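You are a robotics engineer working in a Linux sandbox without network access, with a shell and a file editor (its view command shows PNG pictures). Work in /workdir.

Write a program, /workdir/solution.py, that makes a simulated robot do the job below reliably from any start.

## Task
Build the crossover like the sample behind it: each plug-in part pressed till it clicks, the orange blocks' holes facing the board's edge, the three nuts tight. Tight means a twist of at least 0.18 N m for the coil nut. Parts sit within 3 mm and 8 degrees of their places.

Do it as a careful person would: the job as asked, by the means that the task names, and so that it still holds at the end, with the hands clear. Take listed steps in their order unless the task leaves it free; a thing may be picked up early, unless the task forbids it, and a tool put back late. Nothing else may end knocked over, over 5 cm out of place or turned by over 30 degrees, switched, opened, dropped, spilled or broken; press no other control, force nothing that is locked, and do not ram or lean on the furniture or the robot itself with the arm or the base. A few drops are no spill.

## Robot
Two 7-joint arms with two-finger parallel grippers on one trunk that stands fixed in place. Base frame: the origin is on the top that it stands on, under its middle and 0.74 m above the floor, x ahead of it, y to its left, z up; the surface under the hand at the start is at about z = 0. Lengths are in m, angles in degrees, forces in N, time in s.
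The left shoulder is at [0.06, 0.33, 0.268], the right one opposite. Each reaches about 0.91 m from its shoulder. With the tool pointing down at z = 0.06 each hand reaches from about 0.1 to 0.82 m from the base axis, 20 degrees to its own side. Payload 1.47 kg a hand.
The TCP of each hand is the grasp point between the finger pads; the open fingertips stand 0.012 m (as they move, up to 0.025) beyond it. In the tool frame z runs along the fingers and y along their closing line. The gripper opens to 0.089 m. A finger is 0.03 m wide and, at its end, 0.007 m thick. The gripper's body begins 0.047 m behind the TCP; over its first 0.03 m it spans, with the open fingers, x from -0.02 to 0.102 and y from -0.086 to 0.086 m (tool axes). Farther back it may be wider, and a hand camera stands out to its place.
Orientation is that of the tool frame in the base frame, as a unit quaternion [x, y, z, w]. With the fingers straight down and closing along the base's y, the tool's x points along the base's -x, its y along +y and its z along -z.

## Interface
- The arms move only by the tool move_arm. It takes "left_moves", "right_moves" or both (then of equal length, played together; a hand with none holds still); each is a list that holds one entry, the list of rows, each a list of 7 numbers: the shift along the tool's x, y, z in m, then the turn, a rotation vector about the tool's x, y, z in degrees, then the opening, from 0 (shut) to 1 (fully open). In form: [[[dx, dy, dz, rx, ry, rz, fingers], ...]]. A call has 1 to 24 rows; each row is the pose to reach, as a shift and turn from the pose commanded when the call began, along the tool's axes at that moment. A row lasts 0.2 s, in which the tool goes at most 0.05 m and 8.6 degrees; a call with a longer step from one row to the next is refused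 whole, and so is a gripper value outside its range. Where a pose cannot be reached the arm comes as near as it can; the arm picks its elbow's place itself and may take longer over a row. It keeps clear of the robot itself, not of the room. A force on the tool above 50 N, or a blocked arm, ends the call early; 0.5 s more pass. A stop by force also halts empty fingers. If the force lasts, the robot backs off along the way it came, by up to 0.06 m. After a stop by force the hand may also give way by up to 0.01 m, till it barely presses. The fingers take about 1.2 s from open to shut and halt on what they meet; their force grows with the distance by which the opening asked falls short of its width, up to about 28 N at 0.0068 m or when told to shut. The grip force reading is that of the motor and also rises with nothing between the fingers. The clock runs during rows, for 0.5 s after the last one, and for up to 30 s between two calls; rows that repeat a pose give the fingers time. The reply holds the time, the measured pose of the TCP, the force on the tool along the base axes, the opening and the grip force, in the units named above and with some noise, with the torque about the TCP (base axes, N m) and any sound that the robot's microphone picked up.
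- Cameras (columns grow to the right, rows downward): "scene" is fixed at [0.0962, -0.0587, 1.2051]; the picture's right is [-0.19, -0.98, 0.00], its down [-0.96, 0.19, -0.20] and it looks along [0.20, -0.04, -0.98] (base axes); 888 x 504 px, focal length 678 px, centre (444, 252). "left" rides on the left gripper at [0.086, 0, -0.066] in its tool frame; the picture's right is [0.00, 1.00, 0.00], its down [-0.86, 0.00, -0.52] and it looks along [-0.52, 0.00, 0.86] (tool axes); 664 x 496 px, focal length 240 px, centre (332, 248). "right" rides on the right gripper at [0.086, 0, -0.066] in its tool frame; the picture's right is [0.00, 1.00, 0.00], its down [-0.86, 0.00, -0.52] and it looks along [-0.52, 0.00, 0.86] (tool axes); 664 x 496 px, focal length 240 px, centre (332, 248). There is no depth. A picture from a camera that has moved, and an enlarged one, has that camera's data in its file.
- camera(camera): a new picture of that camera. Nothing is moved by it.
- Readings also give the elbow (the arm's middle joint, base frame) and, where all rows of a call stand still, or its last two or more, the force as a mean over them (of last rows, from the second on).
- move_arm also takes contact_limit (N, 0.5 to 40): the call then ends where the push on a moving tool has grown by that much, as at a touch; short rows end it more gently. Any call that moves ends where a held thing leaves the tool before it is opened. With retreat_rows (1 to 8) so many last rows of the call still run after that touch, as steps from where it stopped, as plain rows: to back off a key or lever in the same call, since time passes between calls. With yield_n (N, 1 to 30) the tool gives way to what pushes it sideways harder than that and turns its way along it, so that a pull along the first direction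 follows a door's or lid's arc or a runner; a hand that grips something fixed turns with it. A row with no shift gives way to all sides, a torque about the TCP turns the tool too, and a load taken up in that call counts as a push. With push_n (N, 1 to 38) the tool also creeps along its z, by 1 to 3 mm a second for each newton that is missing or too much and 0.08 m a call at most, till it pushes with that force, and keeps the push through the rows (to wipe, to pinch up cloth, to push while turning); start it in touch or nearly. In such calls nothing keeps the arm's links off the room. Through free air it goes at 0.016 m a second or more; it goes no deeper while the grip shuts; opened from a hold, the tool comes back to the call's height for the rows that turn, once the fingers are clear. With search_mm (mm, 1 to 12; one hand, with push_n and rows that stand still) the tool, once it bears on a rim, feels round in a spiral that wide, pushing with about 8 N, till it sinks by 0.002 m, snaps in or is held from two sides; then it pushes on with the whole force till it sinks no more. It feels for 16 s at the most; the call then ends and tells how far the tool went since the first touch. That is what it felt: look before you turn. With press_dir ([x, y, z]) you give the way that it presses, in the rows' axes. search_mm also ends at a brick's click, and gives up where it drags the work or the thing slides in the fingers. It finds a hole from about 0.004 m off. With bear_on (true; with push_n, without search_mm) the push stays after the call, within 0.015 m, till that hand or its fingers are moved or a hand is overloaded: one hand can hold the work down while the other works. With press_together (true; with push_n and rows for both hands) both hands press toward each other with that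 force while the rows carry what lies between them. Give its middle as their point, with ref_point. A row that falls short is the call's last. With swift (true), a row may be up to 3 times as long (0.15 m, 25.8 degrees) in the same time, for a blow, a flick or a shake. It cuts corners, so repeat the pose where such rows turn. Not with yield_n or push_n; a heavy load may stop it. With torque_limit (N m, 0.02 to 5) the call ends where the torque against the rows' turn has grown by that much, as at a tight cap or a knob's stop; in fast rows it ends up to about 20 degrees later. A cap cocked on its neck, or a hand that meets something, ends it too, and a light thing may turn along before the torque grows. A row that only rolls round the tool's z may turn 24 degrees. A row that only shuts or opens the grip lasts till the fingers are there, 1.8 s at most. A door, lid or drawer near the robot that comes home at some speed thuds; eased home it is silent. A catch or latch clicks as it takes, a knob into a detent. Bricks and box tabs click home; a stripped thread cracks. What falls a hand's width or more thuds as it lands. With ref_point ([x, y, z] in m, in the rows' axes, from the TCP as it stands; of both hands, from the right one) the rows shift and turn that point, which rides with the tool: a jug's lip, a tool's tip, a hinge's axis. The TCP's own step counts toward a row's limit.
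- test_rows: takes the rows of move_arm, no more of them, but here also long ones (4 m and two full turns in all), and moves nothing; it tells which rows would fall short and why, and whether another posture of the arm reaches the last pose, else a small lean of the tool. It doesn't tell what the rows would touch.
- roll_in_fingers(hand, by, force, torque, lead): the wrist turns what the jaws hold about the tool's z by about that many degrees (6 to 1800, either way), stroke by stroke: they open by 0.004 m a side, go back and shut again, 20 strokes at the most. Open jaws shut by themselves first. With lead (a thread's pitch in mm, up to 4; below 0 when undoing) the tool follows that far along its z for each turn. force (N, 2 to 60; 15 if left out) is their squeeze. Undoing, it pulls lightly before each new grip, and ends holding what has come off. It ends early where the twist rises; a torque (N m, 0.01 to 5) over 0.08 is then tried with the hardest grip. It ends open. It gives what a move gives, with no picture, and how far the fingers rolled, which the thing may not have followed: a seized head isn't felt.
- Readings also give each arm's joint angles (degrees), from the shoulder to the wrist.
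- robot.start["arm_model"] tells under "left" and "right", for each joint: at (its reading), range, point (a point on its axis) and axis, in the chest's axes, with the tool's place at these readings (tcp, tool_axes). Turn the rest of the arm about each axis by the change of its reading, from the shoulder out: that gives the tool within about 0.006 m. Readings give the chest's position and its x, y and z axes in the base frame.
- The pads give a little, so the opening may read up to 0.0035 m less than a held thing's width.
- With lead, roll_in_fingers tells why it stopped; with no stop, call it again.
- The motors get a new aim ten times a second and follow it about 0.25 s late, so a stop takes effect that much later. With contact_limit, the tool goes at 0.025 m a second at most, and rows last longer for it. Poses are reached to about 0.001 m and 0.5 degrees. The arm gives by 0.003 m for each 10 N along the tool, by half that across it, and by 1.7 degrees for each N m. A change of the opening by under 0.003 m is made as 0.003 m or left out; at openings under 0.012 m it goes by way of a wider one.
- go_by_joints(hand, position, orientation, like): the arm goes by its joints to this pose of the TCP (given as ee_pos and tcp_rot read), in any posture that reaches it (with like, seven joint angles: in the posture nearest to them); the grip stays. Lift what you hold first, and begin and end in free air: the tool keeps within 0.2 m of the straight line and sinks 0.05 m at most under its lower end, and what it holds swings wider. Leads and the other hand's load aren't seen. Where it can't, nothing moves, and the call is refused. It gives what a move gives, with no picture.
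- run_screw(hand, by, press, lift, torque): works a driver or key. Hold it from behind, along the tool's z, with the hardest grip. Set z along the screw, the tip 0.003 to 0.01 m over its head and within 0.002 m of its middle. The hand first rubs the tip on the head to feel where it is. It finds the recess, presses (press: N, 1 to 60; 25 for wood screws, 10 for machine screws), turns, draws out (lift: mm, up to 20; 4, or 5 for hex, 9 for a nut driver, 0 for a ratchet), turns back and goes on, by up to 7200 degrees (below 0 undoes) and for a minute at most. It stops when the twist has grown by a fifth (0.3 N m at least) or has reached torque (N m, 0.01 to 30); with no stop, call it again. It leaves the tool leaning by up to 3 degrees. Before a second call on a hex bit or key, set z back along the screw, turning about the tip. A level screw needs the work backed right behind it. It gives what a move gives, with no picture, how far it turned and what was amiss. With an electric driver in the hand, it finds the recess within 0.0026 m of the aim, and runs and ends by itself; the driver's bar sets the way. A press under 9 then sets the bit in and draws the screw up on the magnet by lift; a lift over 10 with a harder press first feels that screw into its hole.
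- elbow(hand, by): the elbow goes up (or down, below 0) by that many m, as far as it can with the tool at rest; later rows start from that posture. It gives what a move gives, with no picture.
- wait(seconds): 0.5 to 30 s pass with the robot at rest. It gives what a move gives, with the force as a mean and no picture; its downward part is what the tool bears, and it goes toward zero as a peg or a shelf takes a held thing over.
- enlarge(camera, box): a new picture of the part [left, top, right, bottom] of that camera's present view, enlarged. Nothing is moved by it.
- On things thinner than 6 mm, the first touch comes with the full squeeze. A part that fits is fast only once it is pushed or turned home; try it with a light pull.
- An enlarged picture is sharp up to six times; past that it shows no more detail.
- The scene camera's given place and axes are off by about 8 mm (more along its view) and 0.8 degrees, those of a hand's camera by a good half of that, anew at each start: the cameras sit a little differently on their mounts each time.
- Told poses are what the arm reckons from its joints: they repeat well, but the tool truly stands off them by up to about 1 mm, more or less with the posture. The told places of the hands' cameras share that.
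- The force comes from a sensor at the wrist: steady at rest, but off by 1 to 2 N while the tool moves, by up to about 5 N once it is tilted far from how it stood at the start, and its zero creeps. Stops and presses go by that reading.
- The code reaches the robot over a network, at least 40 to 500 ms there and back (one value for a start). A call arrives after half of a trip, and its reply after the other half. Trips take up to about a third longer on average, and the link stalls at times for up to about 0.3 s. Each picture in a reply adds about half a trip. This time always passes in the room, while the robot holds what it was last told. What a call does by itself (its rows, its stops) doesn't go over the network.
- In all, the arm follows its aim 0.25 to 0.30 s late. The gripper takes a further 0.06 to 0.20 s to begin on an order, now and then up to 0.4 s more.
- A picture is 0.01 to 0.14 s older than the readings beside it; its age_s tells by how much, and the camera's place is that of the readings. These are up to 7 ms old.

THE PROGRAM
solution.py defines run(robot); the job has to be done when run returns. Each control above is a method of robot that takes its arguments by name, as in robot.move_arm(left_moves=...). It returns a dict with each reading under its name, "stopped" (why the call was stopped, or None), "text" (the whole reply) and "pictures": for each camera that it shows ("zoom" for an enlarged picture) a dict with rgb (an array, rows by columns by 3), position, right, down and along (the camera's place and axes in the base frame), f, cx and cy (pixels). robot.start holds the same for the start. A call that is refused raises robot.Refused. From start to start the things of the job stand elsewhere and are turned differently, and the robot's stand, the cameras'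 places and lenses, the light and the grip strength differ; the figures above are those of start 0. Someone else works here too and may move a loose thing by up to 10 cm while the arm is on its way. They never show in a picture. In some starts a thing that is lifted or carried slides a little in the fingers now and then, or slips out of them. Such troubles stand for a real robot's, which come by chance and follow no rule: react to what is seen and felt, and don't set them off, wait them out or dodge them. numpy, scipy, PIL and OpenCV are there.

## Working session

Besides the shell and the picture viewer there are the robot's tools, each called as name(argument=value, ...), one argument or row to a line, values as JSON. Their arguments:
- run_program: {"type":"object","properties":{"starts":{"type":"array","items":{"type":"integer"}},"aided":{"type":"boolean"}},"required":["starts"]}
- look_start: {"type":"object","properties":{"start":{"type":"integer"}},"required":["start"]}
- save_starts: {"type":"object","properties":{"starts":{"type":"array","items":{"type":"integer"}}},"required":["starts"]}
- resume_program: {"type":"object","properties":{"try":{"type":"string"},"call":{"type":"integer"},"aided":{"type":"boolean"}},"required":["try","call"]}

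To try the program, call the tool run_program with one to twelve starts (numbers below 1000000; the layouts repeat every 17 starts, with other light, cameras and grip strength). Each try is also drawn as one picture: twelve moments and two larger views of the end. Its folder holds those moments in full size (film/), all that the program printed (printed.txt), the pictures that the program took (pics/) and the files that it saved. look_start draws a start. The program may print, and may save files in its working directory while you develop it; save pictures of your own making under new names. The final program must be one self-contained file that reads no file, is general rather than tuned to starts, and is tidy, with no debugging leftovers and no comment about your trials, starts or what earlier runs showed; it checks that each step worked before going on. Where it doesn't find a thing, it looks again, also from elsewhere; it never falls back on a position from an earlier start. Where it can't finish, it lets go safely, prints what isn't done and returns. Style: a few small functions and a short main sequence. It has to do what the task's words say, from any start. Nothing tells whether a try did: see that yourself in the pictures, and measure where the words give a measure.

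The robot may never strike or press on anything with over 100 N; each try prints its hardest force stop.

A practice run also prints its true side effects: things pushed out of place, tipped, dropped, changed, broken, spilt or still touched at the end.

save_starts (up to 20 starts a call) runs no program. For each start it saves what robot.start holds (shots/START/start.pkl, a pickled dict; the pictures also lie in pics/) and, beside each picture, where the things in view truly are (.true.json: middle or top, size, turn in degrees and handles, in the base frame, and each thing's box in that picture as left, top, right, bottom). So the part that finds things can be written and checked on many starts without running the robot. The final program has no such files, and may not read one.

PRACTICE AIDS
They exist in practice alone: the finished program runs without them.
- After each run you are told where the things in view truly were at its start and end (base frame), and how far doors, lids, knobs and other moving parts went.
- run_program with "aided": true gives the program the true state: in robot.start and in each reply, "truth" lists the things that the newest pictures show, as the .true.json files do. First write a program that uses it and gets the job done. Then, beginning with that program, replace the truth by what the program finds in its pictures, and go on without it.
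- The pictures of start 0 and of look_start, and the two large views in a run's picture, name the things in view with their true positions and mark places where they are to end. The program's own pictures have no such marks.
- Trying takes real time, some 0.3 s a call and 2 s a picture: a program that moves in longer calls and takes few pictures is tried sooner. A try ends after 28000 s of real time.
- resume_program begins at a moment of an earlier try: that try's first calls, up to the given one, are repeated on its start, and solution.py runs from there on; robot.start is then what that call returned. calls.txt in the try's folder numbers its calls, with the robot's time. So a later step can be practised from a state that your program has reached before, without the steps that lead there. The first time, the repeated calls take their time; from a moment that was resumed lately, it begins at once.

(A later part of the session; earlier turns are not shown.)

```bash
cd /workdir; cat src/a_geometry.py src/b_parts.py src/c_arm.py
```

```text
"""Assembles the loudspeaker crossover like the sample that stands behind it.

Lengths are in millimetres and angles in degrees; a pose is a 4x4 matrix in the base frame.
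"""
from dataclasses import dataclass
from itertools import chain, islice, product

import cv2
import numpy as np
from numpy.linalg import inv, norm
from scipy.optimize import least_squares
from scipy.spatial.transform import Rotation


class Trouble(Exception):
    """A step did not work out: look again and try anew."""


# ---------------------------------------------------------------- geometry

def shift(x=0.0, y=0.0, z=0.0):
    pose = np.eye(4)
    pose[:3, 3] = x, y, z
    return pose


def turn(axis, degrees):
    """The turn about a coordinate axis; an array of angles gives a stack of poses."""
    i, j = {"x": (1, 2), "y": (2, 0), "z": (0, 1)}[axis]
    angle = np.radians(degrees)
    pose = np.zeros(np.shape(angle) + (4, 4)) + np.eye(4)
    pose[..., i, i] = pose[..., j, j] = np.cos(angle)
    pose[..., j, i], pose[..., i, j] = np.sin(angle), -np.sin(angle)
    return pose


def pose_of(position, rotation):
    pose = shift(*position)
    pose[:3, :3] = rotation.as_matrix()
    return pose


def nudge(six):
    """The pose for a shift and a rotation vector."""
    return pose_of(six[:3], Rotation.from_rotvec(six[3:], degrees=True))


def six_of(pose):
    return np.r_[pose[:3, 3], Rotation.from_matrix(pose[:3, :3]).as_rotvec(degrees=True)]


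def carry(pose, points):
    return np.asarray(points, float) @ pose[..., :3, :3].swapaxes(-1, -2) + pose[..., None, :3, 3]


def bearing(y, x):
    return np.degrees(np.arctan2(y, x))


def apart(a, b):
    """The level distance between two poses."""
    return norm(a[:2, 3] - b[:2, 3])


def pointing(yaw, tilt):
    """Fingers down, then the hand leaned towards `yaw`; a positive tilt raises the camera's side."""
    return turn("z", yaw) @ turn("y", 180 + tilt)


def prism(pose, length, width, top, rounding=0.0):
    """An obstacle that stands on the table: an upright box with rounded corners."""
    return [*pose[:2, 3], *pose[:2, 0], length / 2 - rounding, width / 2 - rounding, rounding, top]


def gap_to_prisms(points, prisms):
    x, y, cos, sin, half_x, half_y, rounding, top = np.transpose(prisms)
    dx, dy = points[..., :1] - x, points[..., 1:2] - y
    along = np.maximum(abs(dx * cos + dy * sin) - half_x, 0)
    across = np.maximum(abs(dy * cos - dx * sin) - half_y, 0)
    level = np.maximum(np.sqrt(along ** 2 + across ** 2) - rounding, 0)
    return np.sqrt((level ** 2 + np.maximum(points[..., 2:3] - top, 0) ** 2).min(-1))


def gap_between(balls, others):
    """The narrowest gap between two sets of balls (x, y, z, radius)."""
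    offset = balls[..., :, None, :] - others[..., None, :, :] * [1, 1, 1, -1]
    return (norm(offset[..., :3], axis=-1) - offset[..., 3]).min((-1, -2))


def carry_balls(pose, balls):
    centres = carry(pose, balls[:, :3])
    return np.concatenate([centres, np.zeros(centres.shape[:-1] + (1,)) + balls[:, 3:]], -1)


# ---------------------------------------------------------------- the parts and their seats

HALF_TURN = turn("z", [0, 180])
ANY_TURN = turn("z", np.arange(0, 360, 30))


@dataclass(eq=False)
class Kind:
    """A kind of part. Its frame: x along its length, y through its thickness, z from foot to top."""
    name: str
    colour: str
    size: tuple
    alike: np.ndarray  # the turns that leave it as it was
    marks: tuple = ()  # print, screws or holes: (middle, size, share of ink)
    rims: tuple = ()  # a round part's circles: (radius, height above its middle)
    looks: np.ndarray = None  # the turns that leave it looking as it did, if there are more of them

    def __post_init__(self):
        self.size = np.array(self.size, float)
        self.looks = self.alike if self.looks is None else self.looks
        if self.rims:
            circle = turn("z", np.arange(0, 360, 7.5))[:, :3, 0]
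            self.corners = np.vstack([radius * circle + [0, 0, z] for radius, z in self.rims])
        else:
            bevelled = self.size / 2 - 0.6 * (1 - np.eye(3))
            self.corners = np.vstack([bevelled * signs for signs in product((-1, 1), repeat=3)])

    def extent(self, direction):
        """How far the part reaches from its middle along a direction in its own frame."""
        return (self.corners @ direction).max()

    def resting(self, x, y, turned):
        """Its pose on the table."""
        return shift(x, y, self.extent(-turned[2, :3])) @ turned

    def nearest(self, pose, old):
        """Of the poses that look like this one, that which is turned least from an old one."""
        return max(pose @ self.looks, key=lambda other: np.vdot(other[:3, :3], old[:3, :3]))

    def same_way(self, a, b):
        return np.vdot(self.nearest(a, b)[:3, :3], b[:3, :3]) > 2.8

    def flips_needed(self, pose):
        """How many quarter turns it takes to stand the part on its foot."""
        return round(1 - (pose @ self.alike)[:, 2, 2].max())

    def obstacle(self, pose):
        """The prism that holds the part."""
        level = pose[:2, np.argmin(abs(pose[2, :3]))]
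        frame = shift(*pose[:3, 3]) @ turn("z", bearing(level[1], level[0]))
        reach = abs(carry(inv(frame) @ pose, self.corners)).max(0)
        rounding = reach[:2].min() if self.rims and abs(pose[2, 2]) > 0.9 else 0
        return prism(frame, 2 * reach[0], 2 * reach[1], pose[2, 3] + reach[2], rounding)


def printed(name, colour, size, text_height, text_size):
    marks = [((0, y, text_height), text_size, 0.25) for y in (-size[1] / 2, size[1] / 2)]
    return Kind(name, colour, size, HALF_TURN, marks)


def coil(name, width, height):
    return Kind(name, "coil", (width, width, height), np.r_[ANY_TURN, ANY_TURN @ turn("x", 180)],
                rims=[(width / 2, -height / 2), (width / 2, height / 2)])


BLOCK = Kind("terminal block", "orange", (24, 16, 22), turn("z", [0]),
             [((x, 2.5, 11), (3.5, 3, 0), 0.8) for x in (-6, 6)] + [((x, -8, 2.7), (4, 0, 5), 0.8) for x in (-6, 6)])
LINK = Kind("level link", "purple", (21, 13, 21), HALF_TURN,
            looks=np.vstack([HALF_TURN @ turn("y", angle) for angle in (0, 90, 180, 270)]))
RESISTOR = printed("power resistor", "white", (48, 12, 19), 3.3, (34, 0, 3.5))
YELLOW_FILM = printed("yellow film capacitor", "yellow", (38, 18, 31), 9.7, (27, 0, 3.5))
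RED_FILM = printed("red film capacitor", "red", (27, 14, 25), 6.6, (20, 0, 4.5))
CAN = Kind("round capacitor", "blue", (25, 25, 42), ANY_TURN, [((0, 0, 21), (11, 11, 0), 0.8)],
           [(11.7, -21), (12.5, -20), (12.5, 20), (11.7, 21)])
COILS = [coil("large coil", 58, 32), coil("medium coil", 48, 27), coil("small coil", 38, 22)]
NUT = Kind("coil nut", "yellow", (26, 26, 17), ANY_TURN, rims=[(8, -8.5), (12.9, -3.2), (12.9, 7.2)])
KINDS = [BLOCK, LINK, RESISTOR, YELLOW_FILM, RED_FILM, CAN, *COILS, NUT]

# The board's frame: x from IN towards +3 dB, y towards the coils, z = 0 on its top face.
BOARD_SIZE, BOARD_TOP = (299.2, 189.5), 9.6
RIM_HEIGHT, RIM_WALL, SOCKET_PLAY = 6, 2.6, 0.6
LINK_SLOTS = [(42, -68), (80, -68), (118, -68)]
SOCKETS = ([(BLOCK, x, -70, 0) for x in (-122, -70, -18)] + [(LINK, x, y, 90) for x, y in LINK_SLOTS]
           + [(RESISTOR, 112, 10, 0), (RESISTOR, 112, -28, 0), (RED_FILM, 45, -12, 0), (YELLOW_FILM, -12, -12, 0),
              (CAN, -122, -12, 0), (CAN, -70, -12, 0)])
STUDS = list(zip(COILS, (-102, -8, 78), (55, 55, 55)))
STUD_OVER_COIL, NUT_DROP, THREAD_PITCH = 10.3, 4.3, 1.0
SAMPLE_ROW_HEIGHT = 55  # of the blocks on the sloping sample
SAMPLE_STEPS = [(-22, 75), (12, 122), (55, 172)]  # its height, from so far behind that row on


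@dataclass(eq=False)
class Seat:
    """A place on the board and the part that belongs there."""
    kind: Kind
    pose: np.ndarray  # of the seated part, in the board's frame
    entry: float  # how far above that the part meets the rim or the stud
    needs: "Seat" = None
    filled: bool = False
    done: bool = False
    tries: int = 0


@dataclass(eq=False)
class Part:
    """A loose part, as it was seen from `distance` away."""
    kind: Kind
    pose: np.ndarray
    distance: float = 0
    tries: int = 0


def make_seats(link_slot):
    seats = [Seat(kind, shift(x, y, kind.size[2] / 2) @ turn("z", yaw), RIM_HEIGHT)
             for kind, x, y, yaw in SOCKETS if kind is not LINK or (x, y) == link_slot]
    coils = [Seat(kind, shift(x, y, kind.size[2] / 2), kind.size[2] + STUD_OVER_COIL) for kind, x, y in STUDS]
    nuts = [Seat(NUT, seat.pose @ shift(z=(seat.kind.size[2] + NUT.size[2]) / 2), STUD_OVER_COIL, seat) for seat in coils]
    return seats + coils + nuts


# ---------------------------------------------------------------- the arms

LINKS = [(0, 0, 0), (0, 0, 293), (52.5, 0, 0), (-77.5, 0, 342.5), (0, 0, 0), (-76, 0, 97), (0, 0, 150)]
LINK_BALLS = {
    1: [(0, 65, 0, 58), (0, 60, 70, 54), (0, 20, 135, 56), (0, 0, 195, 54)],
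    2: [(0, 0, -50, 54), (35, 35, 0, 60)],
    3: [(0, -60, 0, 60), (-40, -65, 50, 56), (-77, -45, 95, 58), (-77, 0, 140, 52)],
    4: [(0, 0, -150, 50), (0, -45, -85, 36), (0, -62, -40, 40), (0, -45, 0, 48)],
    5: [(0, 0, 0, 46), (-50, 0, 0, 52), (-76, 0, 35, 48), (-76, 0, 80, 46)],
}
SHOULDER_BALLS, WRIST_BALLS = 4, 7
BODY_BALLS = ([(x, y, -66, 21) for x in (-6, 17) for y in (-34, 0, 34)]
              + [(0, -17, -100, 40), (0, 17, -100, 40), (0, 0, -135, 44), (58, 0, -100, 20), (92, 0, -83, 25)]
              + [(-42, y, z, 18) for y in (-15, 15) for z in (-97, -112)])
FIXED_BALLS = ([(60, y, z, 42 + z / 20) for y in (-330, 330) for z in range(40, 300, 47)]
               + [(0, 0, 30, 50), (0, 0, 90, 45)])
FIXTURES = ([prism(shift(60, y), *size) for y in (-330, 330) for size in ((132, 132, 320, 66), (140, 140, 14, 70))]
            + [prism(shift(), 110, 110, 100, 55), prism(shift(-15), 180, 64, 190), prism(shift(), 50, 50, 2000, 25)])
FINGER_HALF_WIDTH = 16
FULL_OPENING = 89
PARKED = np.array([0, -14, 0, 74, 0, 120, 0.0])
JOINT_EFFORT = np.array([1, 1, 1, 1, 0.6, 0.6, 0.3])


def fingertips(opening):
    """How far the fingertips stand beyond the TCP."""
    return np.sqrt(55 ** 2 - (opening / 2 - 9) ** 2) - 29.7


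def hand_balls(opening):
    finger = ([(x, 3.5, back, 3.5) for x in np.linspace(-13, 13, 5) for back in (3, 9)]
              + [(x, 6.5, back, 7) for x in (-10, 0, 10) for back in (17, 26, 35)]
              + [(0, 8, 46, 11), (0, 20, 60, 13), (0, 30, 74, 13)])
    return np.array([(x, side * (opening / 2 + out), fingertips(opening) - back, radius)
                     for side in (-1, 1) for x, out, back, radius in finger] + BODY_BALLS)


class Arm:
    """One arm: its kinematics, its shape, and moves that are checked against the bench."""

    def __init__(self, cell, name):
        self.cell, self.name = cell, name
        model = cell.robot.start["arm_model"][name]
        self.shoulder = 1000 * (np.array(model["point"][0]) + cell.robot.start["chest position"])
        self.signs = np.where(np.arange(7) % 2, 1, np.sign(model["axis"][0][2]))
        self.limits = np.transpose(model["range"])
        self.mount, self.white = np.eye(4), None  # the camera's corrections
        self.trim = np.eye(4)  # makes the tool's pose agree with the latest picture

    def read(self, key):
        return np.array(self.cell.reading[f"{self.name}_{key}"])

    @property
    def tool(self):
        return pose_of(1000 * self.read("ee_pos"), Rotation.from_quat(self.read("tcp_rot"))) @ self.trim

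    @property
    def joints(self):
        return self.read("joint angles") * self.signs

    @property
    def opening(self):
        return 1000 * float(self.read("grip_width"))

    def frames(self, joints):
        """The seven joint frames and the tool's."""
        frame, frames = shift(*self.shoulder), []
        for j, link in enumerate(LINKS):
            frames.append(frame @ turn("zy"[j % 2], joints[..., j]))
            frame = frames[-1] @ shift(*link)
        return frames + [frame @ turn("z", 180)]

    def postures(self, tool):
        """Joint angles that reach a pose, solved in closed form for many angles of the last joint."""
        q7 = np.repeat(np.arange(-162, 163, 3.0), 2)
        wrist = tool @ turn("z", 180 - q7) @ shift(*-np.add(LINKS[5], LINKS[6]))
        reach = np.einsum("nij,ni->nj", wrist[:, :3, :3], wrist[:, :3, 3] - self.shoulder)
        upper, fore = np.add(LINKS[1], LINKS[2]), np.array(LINKS[3])
        with np.errstate(invalid="ignore"):
            bend = np.arccos(((reach ** 2).sum(1) - upper @ upper - fore @ fore) / (2 * norm(upper) * norm(fore)))
            q4 = np.degrees(bend) + bearing(upper[0], upper[2]) - bearing(fore[0], fore[2])
            span = turn("y", -q4)[:, :3, :3] @ upper + fore
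            q5 = np.degrees(np.arcsin(-reach[:, 1] / span[:, 0]))
        q5[1::2] = 180 - q5[1::2]
        q6 = bearing(span[:, 0] * np.cos(np.radians(q5)), span[:, 2]) - bearing(reach[:, 0], reach[:, 2])
        ball = wrist @ turn("y", -q6) @ turn("z", -q5) @ turn("y", -q4)
        q2 = bearing(np.hypot(ball[:, 0, 2], ball[:, 1, 2]), ball[:, 2, 2])
        joints = np.c_[bearing(ball[:, 1, 2], ball[:, 0, 2]), q2, bearing(ball[:, 2, 1], -ball[:, 2, 0]),
                       q4, q5, q6, q7]
        joints = np.r_[joints, joints * [1, -1, 1, 1, 1, 1, 1] + [180, 0, 180, 0, 0, 0, 0]]
        joints = (joints + 180) % 360 - 180
        return joints[self.allowed(joints)]

    def slack(self, joints):
        return np.minimum(joints - self.limits[0], self.limits[1] - joints).min(-1)

    def allowed(self, joints):
        """Off the joints' ends, with the elbow bent, and the wrist not high over the shoulder."""
        shoulder, elbow = joints[..., 1], joints[..., 3]
        return (self.slack(joints) > 10) & (abs(joints[..., 0]) < 140) & (elbow > 38) & (elbow < 166) & (shoulder > np.where(elbow > 135, -60, -35))

    def strain(self, joints):
        """How awkward a posture is: twisted, near a joint's end or far from the present one."""
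        return (0.5 * abs(joints[:, 2]) + 0.4 * abs(joints[:, 4]) + 3 * np.maximum(30 - self.slack(joints), 0)
                + 5 * np.maximum(joints[:, 3] - 150, 0) + 80 * (joints[:, 5] < 0)
                + 0.3 * abs(joints - self.joints) @ JOINT_EFFORT)

    def balls(self, joints, opening):
        """The links and the hand with its load as two sets of balls."""
        frames = self.frames(joints)
        mirror = np.array([1, self.signs[0], 1, 1])
        links = [carry_balls(frames[j], balls * mirror) for j, balls in LINK_BALLS.items()]
        hand = hand_balls(opening)
        if (pick := self.cell.holding) and pick.arm is self:
            hand = np.r_[[[*inv(pick.hold)[:3, 3], norm(pick.kind.size) / 2.3]], hand]
        return np.concatenate(links, -2), carry_balls(frames[7], hand)

    def room(self, joints, opening, other_joints):
        """The narrowest gap between the arm and anything else, for each posture."""
        links, hand = self.balls(joints, opening)
        other_links, other_hand = self.other.balls(other_joints, self.other.opening)
        moving = np.concatenate([links[:, SHOULDER_BALLS:], hand], 1)
        bulk = moving[:, moving[0, :, 3] > 10]
        return np.min([self.cell.gap(moving), gap_between(bulk, np.r_[other_links, other_hand]) - 30,
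                       gap_between(hand[:, hand[0, :, 3] > 5], links[:, :-WRIST_BALLS]) - 25], 0)

    @property
    def other(self):
        return next(arm for arm in self.cell.arms if arm is not self)

    def posture_for(self, tool, opening, margin, rise=0, any_wrist=False):
        """(strain, joints) of the easiest free posture `rise` above a pose from which it sinks onto that pose."""
        if self.cell.gap(carry_balls(tool, hand_balls(opening))) < margin:
            return None
        low, high = self.postures(tool), self.postures(shift(z=rise) @ tool)
        high = high[(high[:, 5] > 8) | any_wrist]
        if not len(low) or not len(high):
            return None
        high = high[np.argsort(self.strain(high))[::2][:24]]
        change = abs(high[:, None] - low).max(-1)
        room = np.minimum(self.room(high, opening, PARKED), self.room(low[change.argmin(1)], opening, PARKED))
        strain = self.strain(high) + 8 * np.maximum(margin + 6 - room, 0)
        strain[(room < margin) | (change.min(1) > 8 + rise / 3)] = np.inf
        return (strain.min(), high[strain.argmin()]) if np.isfinite(strain.min()) else None

    def way_is_free(self, start, goal):
        """Whether the straight way in joint space keeps a margin, which may shrink towards its ends."""
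        way = np.linspace(start, goal, int(abs(goal - start) @ JOINT_EFFORT / 6) + 3)
        hand = self.balls(way, self.opening)[1]
        room = np.minimum(self.room(way, self.opening, self.other.joints), (hand[..., 2] - hand[..., 3]).min(1) - 40)
        gone = np.r_[0, np.cumsum(norm(np.diff(self.frames(way)[7][:, :3, 3], axis=0), axis=1))]
        near_end = [min(room[i], 0) + 0.5 * max(room[i], 0) + 0.1 * abs(gone - gone[i]) for i in (0, -1)]
        return (room >= np.minimum(np.min(near_end, 0), 18) - 0.1).all()

    def route(self, goal, direct):
        """Postures that lead to the goal, found by growing a tree from either end."""
        if direct and self.way_is_free(self.joints, goal):
            return [goal]
        trees, random = ([[self.joints]], [[goal]]), self.cell.random
        for spread in np.linspace(4, 70, 250):
            share = 0.5 + random.uniform(-0.5, 0.5) * min(spread / 15, 1)
            detour = spread * random.normal([0, -0.4, 0, -0.3, 0, 0, 0], [0.6, 0.5, 0.3, 0.5, 0.3, 0.3, 0.6])
            detour[5] += detour[3] - detour[1]
            via = self.joints + share * (goal - self.joints) + detour
            if not self.allowed(via) or self.room(via[None], self.opening, self.other.joints) < 20:
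                continue
            ways = [min(tree, key=lambda way: abs(way[-1] - via) @ JOINT_EFFORT) for tree in trees]
            free = [self.way_is_free(way[-1], via) for way in ways]
            if all(free):
                return ways[0][1:] + [via] + ways[1][::-1]
            if any(free):
                trees[free.index(True)].append(ways[free.index(True)] + [via])
        raise Trouble("found no free way for the arm")

    def swing(self, goal):
        """A straight move in joint space; in short pieces where the tool strays, leans far or is refused."""
        tools = self.frames(np.linspace(self.joints, goal, 15))[7]
        path, leans = tools[:, :3, 3], tools[:, 2, 2].max() > -0.55
        strays = norm(path - np.linspace(path[0], path[-1], 15), axis=1).max() > 150
        sags = path[:, 2].min() < min(path[0, 2], path[-1, 2]) - 35
        step, self.trim = abs(goal - self.joints).max(), np.eye(4)
        if step < 28 or not (leans or strays or sags or min(goal[5], self.joints[5]) < 0):
            try:
                reply = self.cell.call("go_by_joints", hand=self.name, position=(path[-1] / 1000).tolist(),
                                       orientation=Rotation.from_matrix(tools[-1, :3, :3]).as_quat().tolist(),
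                                       like=(goal * self.signs).tolist())
                if reply["stopped"] or abs(goal - self.joints).max() > 40:
                    raise Trouble("the arm did not get to where it was sent")
                return
            except self.cell.robot.Refused:
                if step < 14:
                    raise
        self.swing((self.joints + goal) / 2)
        self.swing(goal)

    def travel(self, goal):
        for attempt in range(4):
            try:
                for joints in self.route(goal, direct=not attempt):
                    self.swing(joints)
                return
            except self.cell.robot.Refused:
                continue
        raise Trouble("the arm refused every way")

    def park(self):
        if abs(self.joints - PARKED)[:6].max() > 12:
            self.travel(PARKED)

    def go(self, joints):
        self.other.park()
        self.cell.active = self
        self.travel(joints)

    def slide(self, target, opening, step=30, **options):
        """A short straight move; an opening of 0 holds on with the full grip."""
        move = six_of(inv(self.tool) @ target)
        count = int(max(norm(move[:3]) / step, norm(move[3:]) / 6)) + 1
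        return self.rows([move * (k + 1) / count for k in range(count)], opening, **options)

    def rows(self, moves, opening, **options):
        rows = [[*(move[:3] / 1000), *move[3:], min(opening / FULL_OPENING, 1)] for move in moves]
        return self.cell.call("move_arm", **{f"{self.name}_moves": [np.array(rows).tolist()]}, **options)

    def grip(self, opening):
        return self.rows([np.zeros(6)] * 2, opening)
```

```bash
cd /workdir; cat src/d_vision.py
```

```text
# ---------------------------------------------------------------- vision

CAMERA_MOUNT = shift(86, 0, -66) @ turn("y", -31.2) @ turn("z", 90)
HUES = {"red": (-2, 10), "orange": (20, 12), "yellow": (47, 14), "green": (150, 35), "blue": (226, 16),
        "purple": (268, 24), "white": (45, 0), "coil": (45, 0)}
PLAN_CORNER, PLAN_STEP, PLAN_SHAPE = np.array([-200, -1000]), 1.5, (1340, 740)
COMPASS = turn("z", np.arange(0, 360, 15))[:, :2, 0]
RESTS = [np.eye(4), turn("x", 90), turn("y", 90)]
ON_TABLE, ANY_WAY = np.eye(6)[[0, 1, 5]], np.eye(6)


def disc(diameter):
    return cv2.getStructuringElement(cv2.MORPH_ELLIPSE, (int(diameter) | 1,) * 2)


def opened(mask, diameter):
    return cv2.morphologyEx(mask.astype(np.uint8), cv2.MORPH_OPEN, disc(diameter))


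def sample_at(image, pixels):
    pixels = np.float32(pixels)
    return cv2.remap(np.float32(image), pixels[..., 0], pixels[..., 1], cv2.INTER_LINEAR, borderValue=(np.nan,) * 3)


def chroma(rgb):
    """Hue and saturation as one complex number."""
    return (rgb @ np.exp(2j * np.pi / 3 * np.arange(3)).astype(np.complex64)) / (rgb.max(-1) + 0.08)


class View:
    """A picture from a hand's camera, with the table's grey as its white."""

    def __init__(self, arm, picture):
        self.arm, self.raw, self.focal = arm, picture["rgb"], picture["f"]
        self.centre = np.array([picture["cx"], picture["cy"]]) - 0.5
        axes = np.transpose([picture["right"], picture["down"], picture["along"]])
        self.told = pose_of(1000 * np.array(picture["position"]), Rotation.from_matrix(axes))
        self.balls = np.vstack([part for each in arm.cell.arms for part in each.balls(each.joints, each.opening)]
                               + [FIXED_BALLS])

    @property
    def pose(self):
        return self.told @ self.arm.mount

    @property
    def eye(self):
        return self.pose[:3, 3]

    @property
    def rgb(self):
        return cv2.GaussianBlur(np.float32(self.raw / self.arm.white), (0, 0), 0.7)

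    def pixels(self, points):
        seen = carry(inv(self.pose), points)
        return seen[..., :2] / np.maximum(seen[..., 2:], 1) * self.focal + self.centre

    def dropped(self, points, z=0.0):
        """Where the lines of sight through these points meet a level."""
        return self.eye[:2] + (points - self.eye)[..., :2] * (self.eye[2] - z) / (self.eye[2] - points[..., 2:])

    def unhidden(self):
        """The pixels that the robot itself does not cover."""
        mask = np.ones(self.raw.shape[:2], np.uint8)
        mask[int(self.centre[1] + 0.74 * self.focal):] = 0
        for ball in self.balls:
            ray = ball[:3] - self.eye
            if ray @ self.pose[:3, 2] > 1.3 * ball[3] + 20 and (ball[3] < 15 or norm(ray) > 130):
                across = np.linalg.svd(ray[None])[2][1:]
                ring = self.pixels(ball[:3] + (1.1 * ball[3] + 1) * COMPASS @ across)
                cv2.fillConvexPoly(mask, np.int32(ring), 0)
        return mask

    def likeness(self, colour):
        """From 0 on the table and the board to 1 on things of this colour."""
        if colour == "green":
            green = self.rgb @ np.float32([-1, 1, 0])
            return green / np.maximum(cv2.blur(cv2.dilate(green, disc(25)), (25, 25)), 0.35 * np.percentile(green, 97))
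        tint = (chroma(self.rgb) * np.exp(-1j * np.radians(HUES[colour][0]))).real
        if HUES[colour][1]:
            return np.clip(tint / 0.35, 0, 1)
        return np.clip(cv2.GaussianBlur(tint, (0, 0), 1.2) / 0.11, -1, 1.3)


class Plan:
    """A view laid flat on the table's plane."""

    def __init__(self, view):
        self.view = view
        grid = shift(*PLAN_CORNER) @ np.diag([PLAN_STEP, PLAN_STEP, 1, 1])
        lens = np.array([[view.focal, 0, view.centre[0]], [0, view.focal, view.centre[1]], [0, 0, 1]])
        warp = lens @ (inv(view.pose) @ grid)[:3, [0, 1, 3]]
        self.rgb, unhidden = [cv2.warpPerspective(image, warp, PLAN_SHAPE[::-1], flags=cv2.INTER_LINEAR | cv2.WARP_INVERSE_MAP)
                              for image in (view.rgb, np.float32(view.unhidden()))]
        y, x = np.ogrid[:PLAN_SHAPE[0], :PLAN_SHAPE[1]]
        spot = self.cells(view.eye[:2])
        near = np.hypot(x - spot[0], y - spot[1]) * PLAN_STEP < 1.9 * view.eye[2]
        self.seen = (unhidden > 0.99) & near & (warp[2, 0] * x + warp[2, 1] * y + warp[2, 2] > 0)
        self.chroma = chroma(self.rgb)
        self.grey = self.seen & (abs(self.chroma) < 0.16)
        warmth = (self.chroma * np.exp(-1j * np.radians(HUES["white"][0]))).real
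        usual = cv2.medianBlur(np.uint8(128 + 500 * np.where(self.grey, warmth, 0)), 75) / 500 - 0.256
        self.pale = self.seen & (cv2.blur(warmth, (3, 3)) - usual > 0.045) & (abs(self.chroma) < 0.3)
        self.table = self.grey & ~self.pale & (self.rgb[..., 1] > 0.55)

    @staticmethod
    def cells(points):
        return (points - PLAN_CORNER) / PLAN_STEP

    def mask(self, colour):
        if colour == "white":
            return self.pale
        if colour == "coil":
            return self.pale | self.mask("orange") | self.mask("yellow")
        hue, spread = HUES[colour]
        off = np.angle(self.chroma * np.exp(-1j * np.radians(hue)), deg=True)
        return self.seen & (abs(off) < spread) & (abs(self.chroma) > (0.15 if colour == "green" else 0.27))

    def blobs(self, colour, smallest, largest):
        """The convex outlines of this colour's patches between two widths."""
        contours, _ = cv2.findContours(opened(self.mask(colour), 3), cv2.RETR_LIST, cv2.CHAIN_APPROX_SIMPLE)
        hulls = [cv2.convexHull(contour)[:, 0] * PLAN_STEP + PLAN_CORNER for contour in contours
                 if cv2.contourArea(contour, oriented=True) < -0.3 * (smallest / PLAN_STEP) ** 2]
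        return [hull for hull in hulls if smallest < np.ptp(hull, axis=0).max() < largest]

    def share(self, mask, points):
        return np.nan_to_num(sample_at(mask[..., None].view(np.uint8), self.cells(points)[None])).mean()

    def parts(self):
        """The loose parts that show whole, with the table around them."""
        found = []
        for colour in {kind.colour for kind in KINDS}:
            for hull in self.blobs(colour, 12, 130):
                middle, reach = hull.mean(0), (hull @ COMPASS.T).argmax(0)
                ring = hull[reach] + 6 * COMPASS
                if self.share(self.grey, ring) < 0.45 or self.share(self.seen, ring) < 0.8:
                    continue
                if colour == "coil" and self.share(self.pale, (hull[reach] + middle) / 2) < 0.4:
                    continue
                misfit, kind, pose = min(((misfit, kind, pose) for kind in KINDS if kind.colour == colour
                                          for misfit, pose in self.guesses(kind, hull)), key=lambda guess: guess[0])
                distance = norm(self.view.eye - pose[:3, 3])
                if misfit < 1 + distance / 300:
                    found.append((misfit + 0.6 * (colour == "white"), Part(kind, pose, distance)))
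        parts = []
        for _, part in sorted(found, key=lambda entry: entry[0]):
            if all(apart(part.pose, other.pose) > 0.4 * (part.kind.size[1] + other.kind.size[1]) for other in parts):
                parts.append(part)
        return parts

    def guesses(self, kind, hull):
        """(misfit, pose) of the best match of a kind's outline with a patch, for each way that it may rest."""
        ray = np.r_[hull.mean(0), 0] - self.view.eye
        for rest in RESTS[:2 if kind.rims else 3]:
            pose = kind.resting(0, 0, rest)
            spot = self.view.eye + ray * (1 - pose[2, 3] / self.view.eye[2])
            poses = shift(*spot[:2]) @ turn("z", np.arange(0, 180, 6)) @ pose
            miss = (hull @ COMPASS.T).max(0) - (self.view.dropped(carry(poses, kind.corners)) @ COMPASS.T).max(1)
            offset = miss @ COMPASS * 2 / len(COMPASS)
            miss -= offset @ COMPASS.T + np.clip(miss.mean(1, keepdims=True), -1.5, 0.5)
            misfit = np.sqrt((miss ** 2).mean(1))
            best = misfit.argmin()
            yield misfit[best], shift(*offset[best] * (1 - pose[2, 3] / self.view.eye[2])) @ poses[best]

    def link_slot(self):
        """The slot that the sample's link is in, judged from the row of blocks beside it, and that row's frame."""
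        blocks, links = [[self.view.dropped(np.r_[cv2.minAreaRect(np.float32(hull))[0], 0], SAMPLE_ROW_HEIGHT)
                          for hull in self.blobs(colour, 12, 80)] for colour in ("orange", "purple")]
        for first, last, link in product(blocks, blocks, links):
            length = norm(last - first)
            if 88 < length < 122 and min(norm(block - (first + last) / 2) for block in blocks) < 7:
                row = shift(*first) @ turn("z", bearing(*(last - first)[::-1]))
                along, across, _ = carry(inv(row), [[*link, 0]])[0] * 104 / length
                for slot in LINK_SLOTS:
                    if abs(along - 122 - slot[0]) < 14 and abs(across) < 15:
                        return slot, row @ shift(122)
        return None


def balance_white(view):
    """Takes the table's grey in a picture of the bench's middle as that camera's white."""
    view.arm.white = np.median(view.raw.reshape(-1, 3), 0).mean() * np.ones(3)
    left, top = Plan.cells(np.array([100, -350])).astype(int)
    right, bottom = Plan.cells(np.array([500, 350])).astype(int)
    for _ in range(3):
        plan = Plan(view)
        view.arm.white *= np.median(plan.rgb[top:bottom, left:right][plan.grey[top:bottom, left:right]], 0)


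def part_outline(kind):
    """A function that gives a part's silhouette, as short strokes, from where the eye is in the part's frame."""
    def strokes(eye):
        sight = kind.corners - eye
        across = np.linalg.svd(eye[None])[2][1:]
        across[1] *= np.sign(np.cross(*across) @ -eye)
        flat = np.float32(sight @ across.T / (sight @ -eye)[:, None] * (eye @ eye))
        order = cv2.convexHull(flat, returnPoints=False)[:, 0]
        order = np.r_[order, order[0]]
        run = np.r_[0, np.cumsum(norm(np.diff(flat[order], axis=0), axis=1))]
        stops = np.linspace(0, run[-1] - 0.1, 90)[:, None] + [0, 0.1]
        return np.stack([np.interp(stops, run, axis) for axis in kind.corners[order].T], -1)
    return strokes


def board_outline(eye):
    """The board's edge, sockets and printed rings as strokes that all have green on the same side."""
    def loop(place, half, is_round, green_inside, low, high, raised_inside):
        if is_round:
            outward = COMPASS
            points = outward * half[0]
        else:
            steps = np.linspace(-0.7, 0.7, 6 if half[0] < 50 else 40)
            outward = np.repeat(COMPASS[::6], len(steps), 0)
            points = (outward + np.tile(steps, 4)[:, None] * outward[:, ::-1]) * half
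        points, outward = points @ place[:2, :2].T + place[:2, 3], outward @ place[:2, :2].T
        wall_shows = (((eye[:2] - points) * outward).sum(1) > 0) == raised_inside
        start = np.c_[points, np.where(wall_shows, low, high)]
        return np.stack([start, start + np.c_[outward[:, ::-1] * [0.1, -0.1], 0 * wall_shows] * (1 if green_inside else -1)], 1)

    loops = [loop(np.eye(4), np.divide(BOARD_SIZE, 2), False, True, -1.6, 0, True)]
    for kind, x, y, yaw in SOCKETS:
        place, half = shift(x, y) @ turn("z", yaw), kind.size[:2] / 2 + SOCKET_PLAY
        loops += [loop(place, half, kind.rims, True, 0, RIM_HEIGHT, False),
                  loop(place, half + RIM_WALL, kind.rims, False, 0, RIM_HEIGHT, True)]
    for kind, x, y in STUDS:
        loops += [loop(shift(x, y), kind.size / 2 + out, True, out < 2, 0, 0, True) for out in (0.6, 2.8)]
    return np.vstack(loops)


def fit_edges(view, likeness, outline, pose, freedoms, reaches):
    """Moves a pose till its outline lies on the picture's edges; gives it and the share of the outline that does."""
    for reach in reaches:
        strokes = outline((inv(pose) @ view.pose)[:3, 3])
        start, end = view.pixels(carry(pose, strokes)).swapaxes(0, 1)
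        normal = (end - start)[:, ::-1] * [1, -1] / (norm(end - start, axis=1, keepdims=True) + 1e-9)
        scale = view.focal / norm(pose[:3, 3] - view.eye)
        blur = max(1, 0.4 * scale)
        steps = np.arange(-1, 1.001, blur / 3 / (reach * scale + 2 * blur)) * (reach * scale + 2 * blur)
        profile = sample_at(likeness, start[:, None] + normal[:, None] * steps[:, None])
        shown = np.isfinite(profile).all(1)
        fall = np.nan_to_num(profile[:, :-6] - profile[:, 6:])
        peak = fall.argmax(1)
        weight = np.maximum(fall - 0.6 * fall.max(1, keepdims=True), 0) * (abs(np.arange(fall.shape[1]) - peak[:, None]) < 6)
        target = start + normal * (weight @ steps[3:-3] / (weight.sum(1) + 1e-9))[:, None]
        use = shown & (fall.max(1) > 0.2)
        if use.sum() < 20:
            return pose, 0.0

        def moved(amounts):
            centre = shift(*pose[:3, 3])
            return centre @ nudge(amounts @ freedoms) @ inv(centre) @ pose

        def misses(amounts):
            off = view.pixels(carry(moved(amounts), strokes[use, 0])) - target[use]
            return np.r_[(off * normal[use]).sum(1) / scale, 0.02 * amounts]

        fit = least_squares(misses, np.zeros(len(freedoms)), loss="cauchy", f_scale=max(reach / 4, 0.3), max_nfev=12)
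        pose = moved(fit.x)
    return pose, np.exp(-(fit.fun[:use.sum()] / max(0.6, 1 / scale)) ** 2).sum() / shown.sum()


def marks_agree(view, kind, pose):
    """Above zero where the marks that should show on a part so placed do show, below zero where they don't."""
    rgb, likeness, score = view.rgb, view.likeness(kind.colour), 0.0
    spread = np.random.default_rng(0).uniform(-0.5, 0.5, (1, 400, 3))
    for middle, size, share in kind.marks:
        flat = np.equal(size, 0)
        sight = (inv(pose) @ view.pose)[:3, 3] - middle
        if sight @ (flat * np.sign(middle)) > 0.22 * norm(sight):
            mark = view.pixels(carry(pose, middle + spread * size))
            face = view.pixels(carry(pose, np.where(flat, middle, 0.7 * spread * kind.size)))
            ink = sample_at(rgb, mark).max(-1) < 0.72 * np.percentile(sample_at(rgb, face).max(-1), 70)
            if kind.colour != "white":
                ink |= sample_at(likeness, mark) < 0.55
            score += np.clip(2.5 * ink.mean() / share - 1, -1, 1)
    return score


def fit_part(view, kind, pose, reaches=(5, 2.5, 1.2), freedoms=ON_TABLE):
    return fit_edges(view, view.likeness(kind.colour), part_outline(kind), pose, freedoms, reaches)


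def likely_poses(plan, zoom, part):
    """(evidence, pose) for each way that a part may lie, from its outline and its marks."""
    kind, spot, poses = part.kind, plan.view.dropped(part.pose[:3, 3]), []
    patch = min(plan.blobs(kind.colour, 12, 130), key=lambda hull: norm(hull.mean(0) - spot), default=None)
    if patch is None or norm(patch.mean(0) - spot) > 25:
        return []
    for (_, guess), yaw, over in product(plan.guesses(kind, patch), (0, 90, 180, 270), (0, 180)):
        turned = turn("z", yaw) @ shift(*-guess[:3, 3]) @ guess @ turn("y" if abs(guess[2, 0]) > 0.5 else "x", over)
        if not any(kind.same_way(turned, pose) for pose in poses):
            poses.append(kind.resting(*guess[:2, 3], turned))
    fits = [fit_part(zoom, kind, pose) for pose in poses]
    return [(10 * score + marks_agree(zoom, kind, pose), pose) for pose, score in fits if score > 0.55]


def find_board(plan):
    """The board's pose from a picture that shows most of it, or None."""
    view, fits = plan.view, []
    for hull in plan.blobs("green", 150, 420):
        middle, sides, angle = cv2.minAreaRect(np.float32(view.dropped(np.c_[hull, 0 * hull[:, 0]], BOARD_TOP)))
        if abs(np.sort(sides)[::-1] - BOARD_SIZE).max() < 25:
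            for yaw in angle + 90 * (sides[1] > sides[0]) + np.array([0, 180]):
                guess = shift(*middle, BOARD_TOP) @ turn("z", yaw)
                fits.append(fit_edges(view, view.likeness("green"), board_outline, guess, ANY_WAY, (10, 5, 2.5, 1.5)))
    fits.sort(key=lambda fit: -fit[1])
    return fits[0][0] if fits and fits[0][1] > max(0.3, 1.4 * fits[1][1]) else None


def levelled(pose, z):
    return shift(*pose[:2, 3], z) @ turn("z", bearing(pose[1, 0], pose[0, 0]))


def calibrate(arm, sightings):
    """Corrects the camera's mount so that its (view, board pose) sightings agree; gives that pose, or None."""
    points = np.array([(x, y, 0) for x in (-110, 0, 110) for y in (-70, 70)])
    seen = [view.pixels(carry(pose, points)) for view, pose in sightings]
    start = levelled(sightings[-1][1], BOARD_TOP)

    def misses(guess):
        arm.mount, board = nudge(guess[:6]), start @ nudge(guess[6:] @ ON_TABLE)
        off = [view.pixels(carry(board, points)) - pixels for (view, _), pixels in zip(sightings, seen)]
        return np.r_[np.ravel(off), guess[:6] * [0.3, 0.3, 0.3, 3, 3, 3]]

    best = least_squares(misses, np.zeros(9), loss="soft_l1").x
    if abs(misses(best)[:-6]).max() > 3:
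        arm.mount = np.eye(4)
        return None
    return start @ nudge(best[6:] @ ON_TABLE)
```

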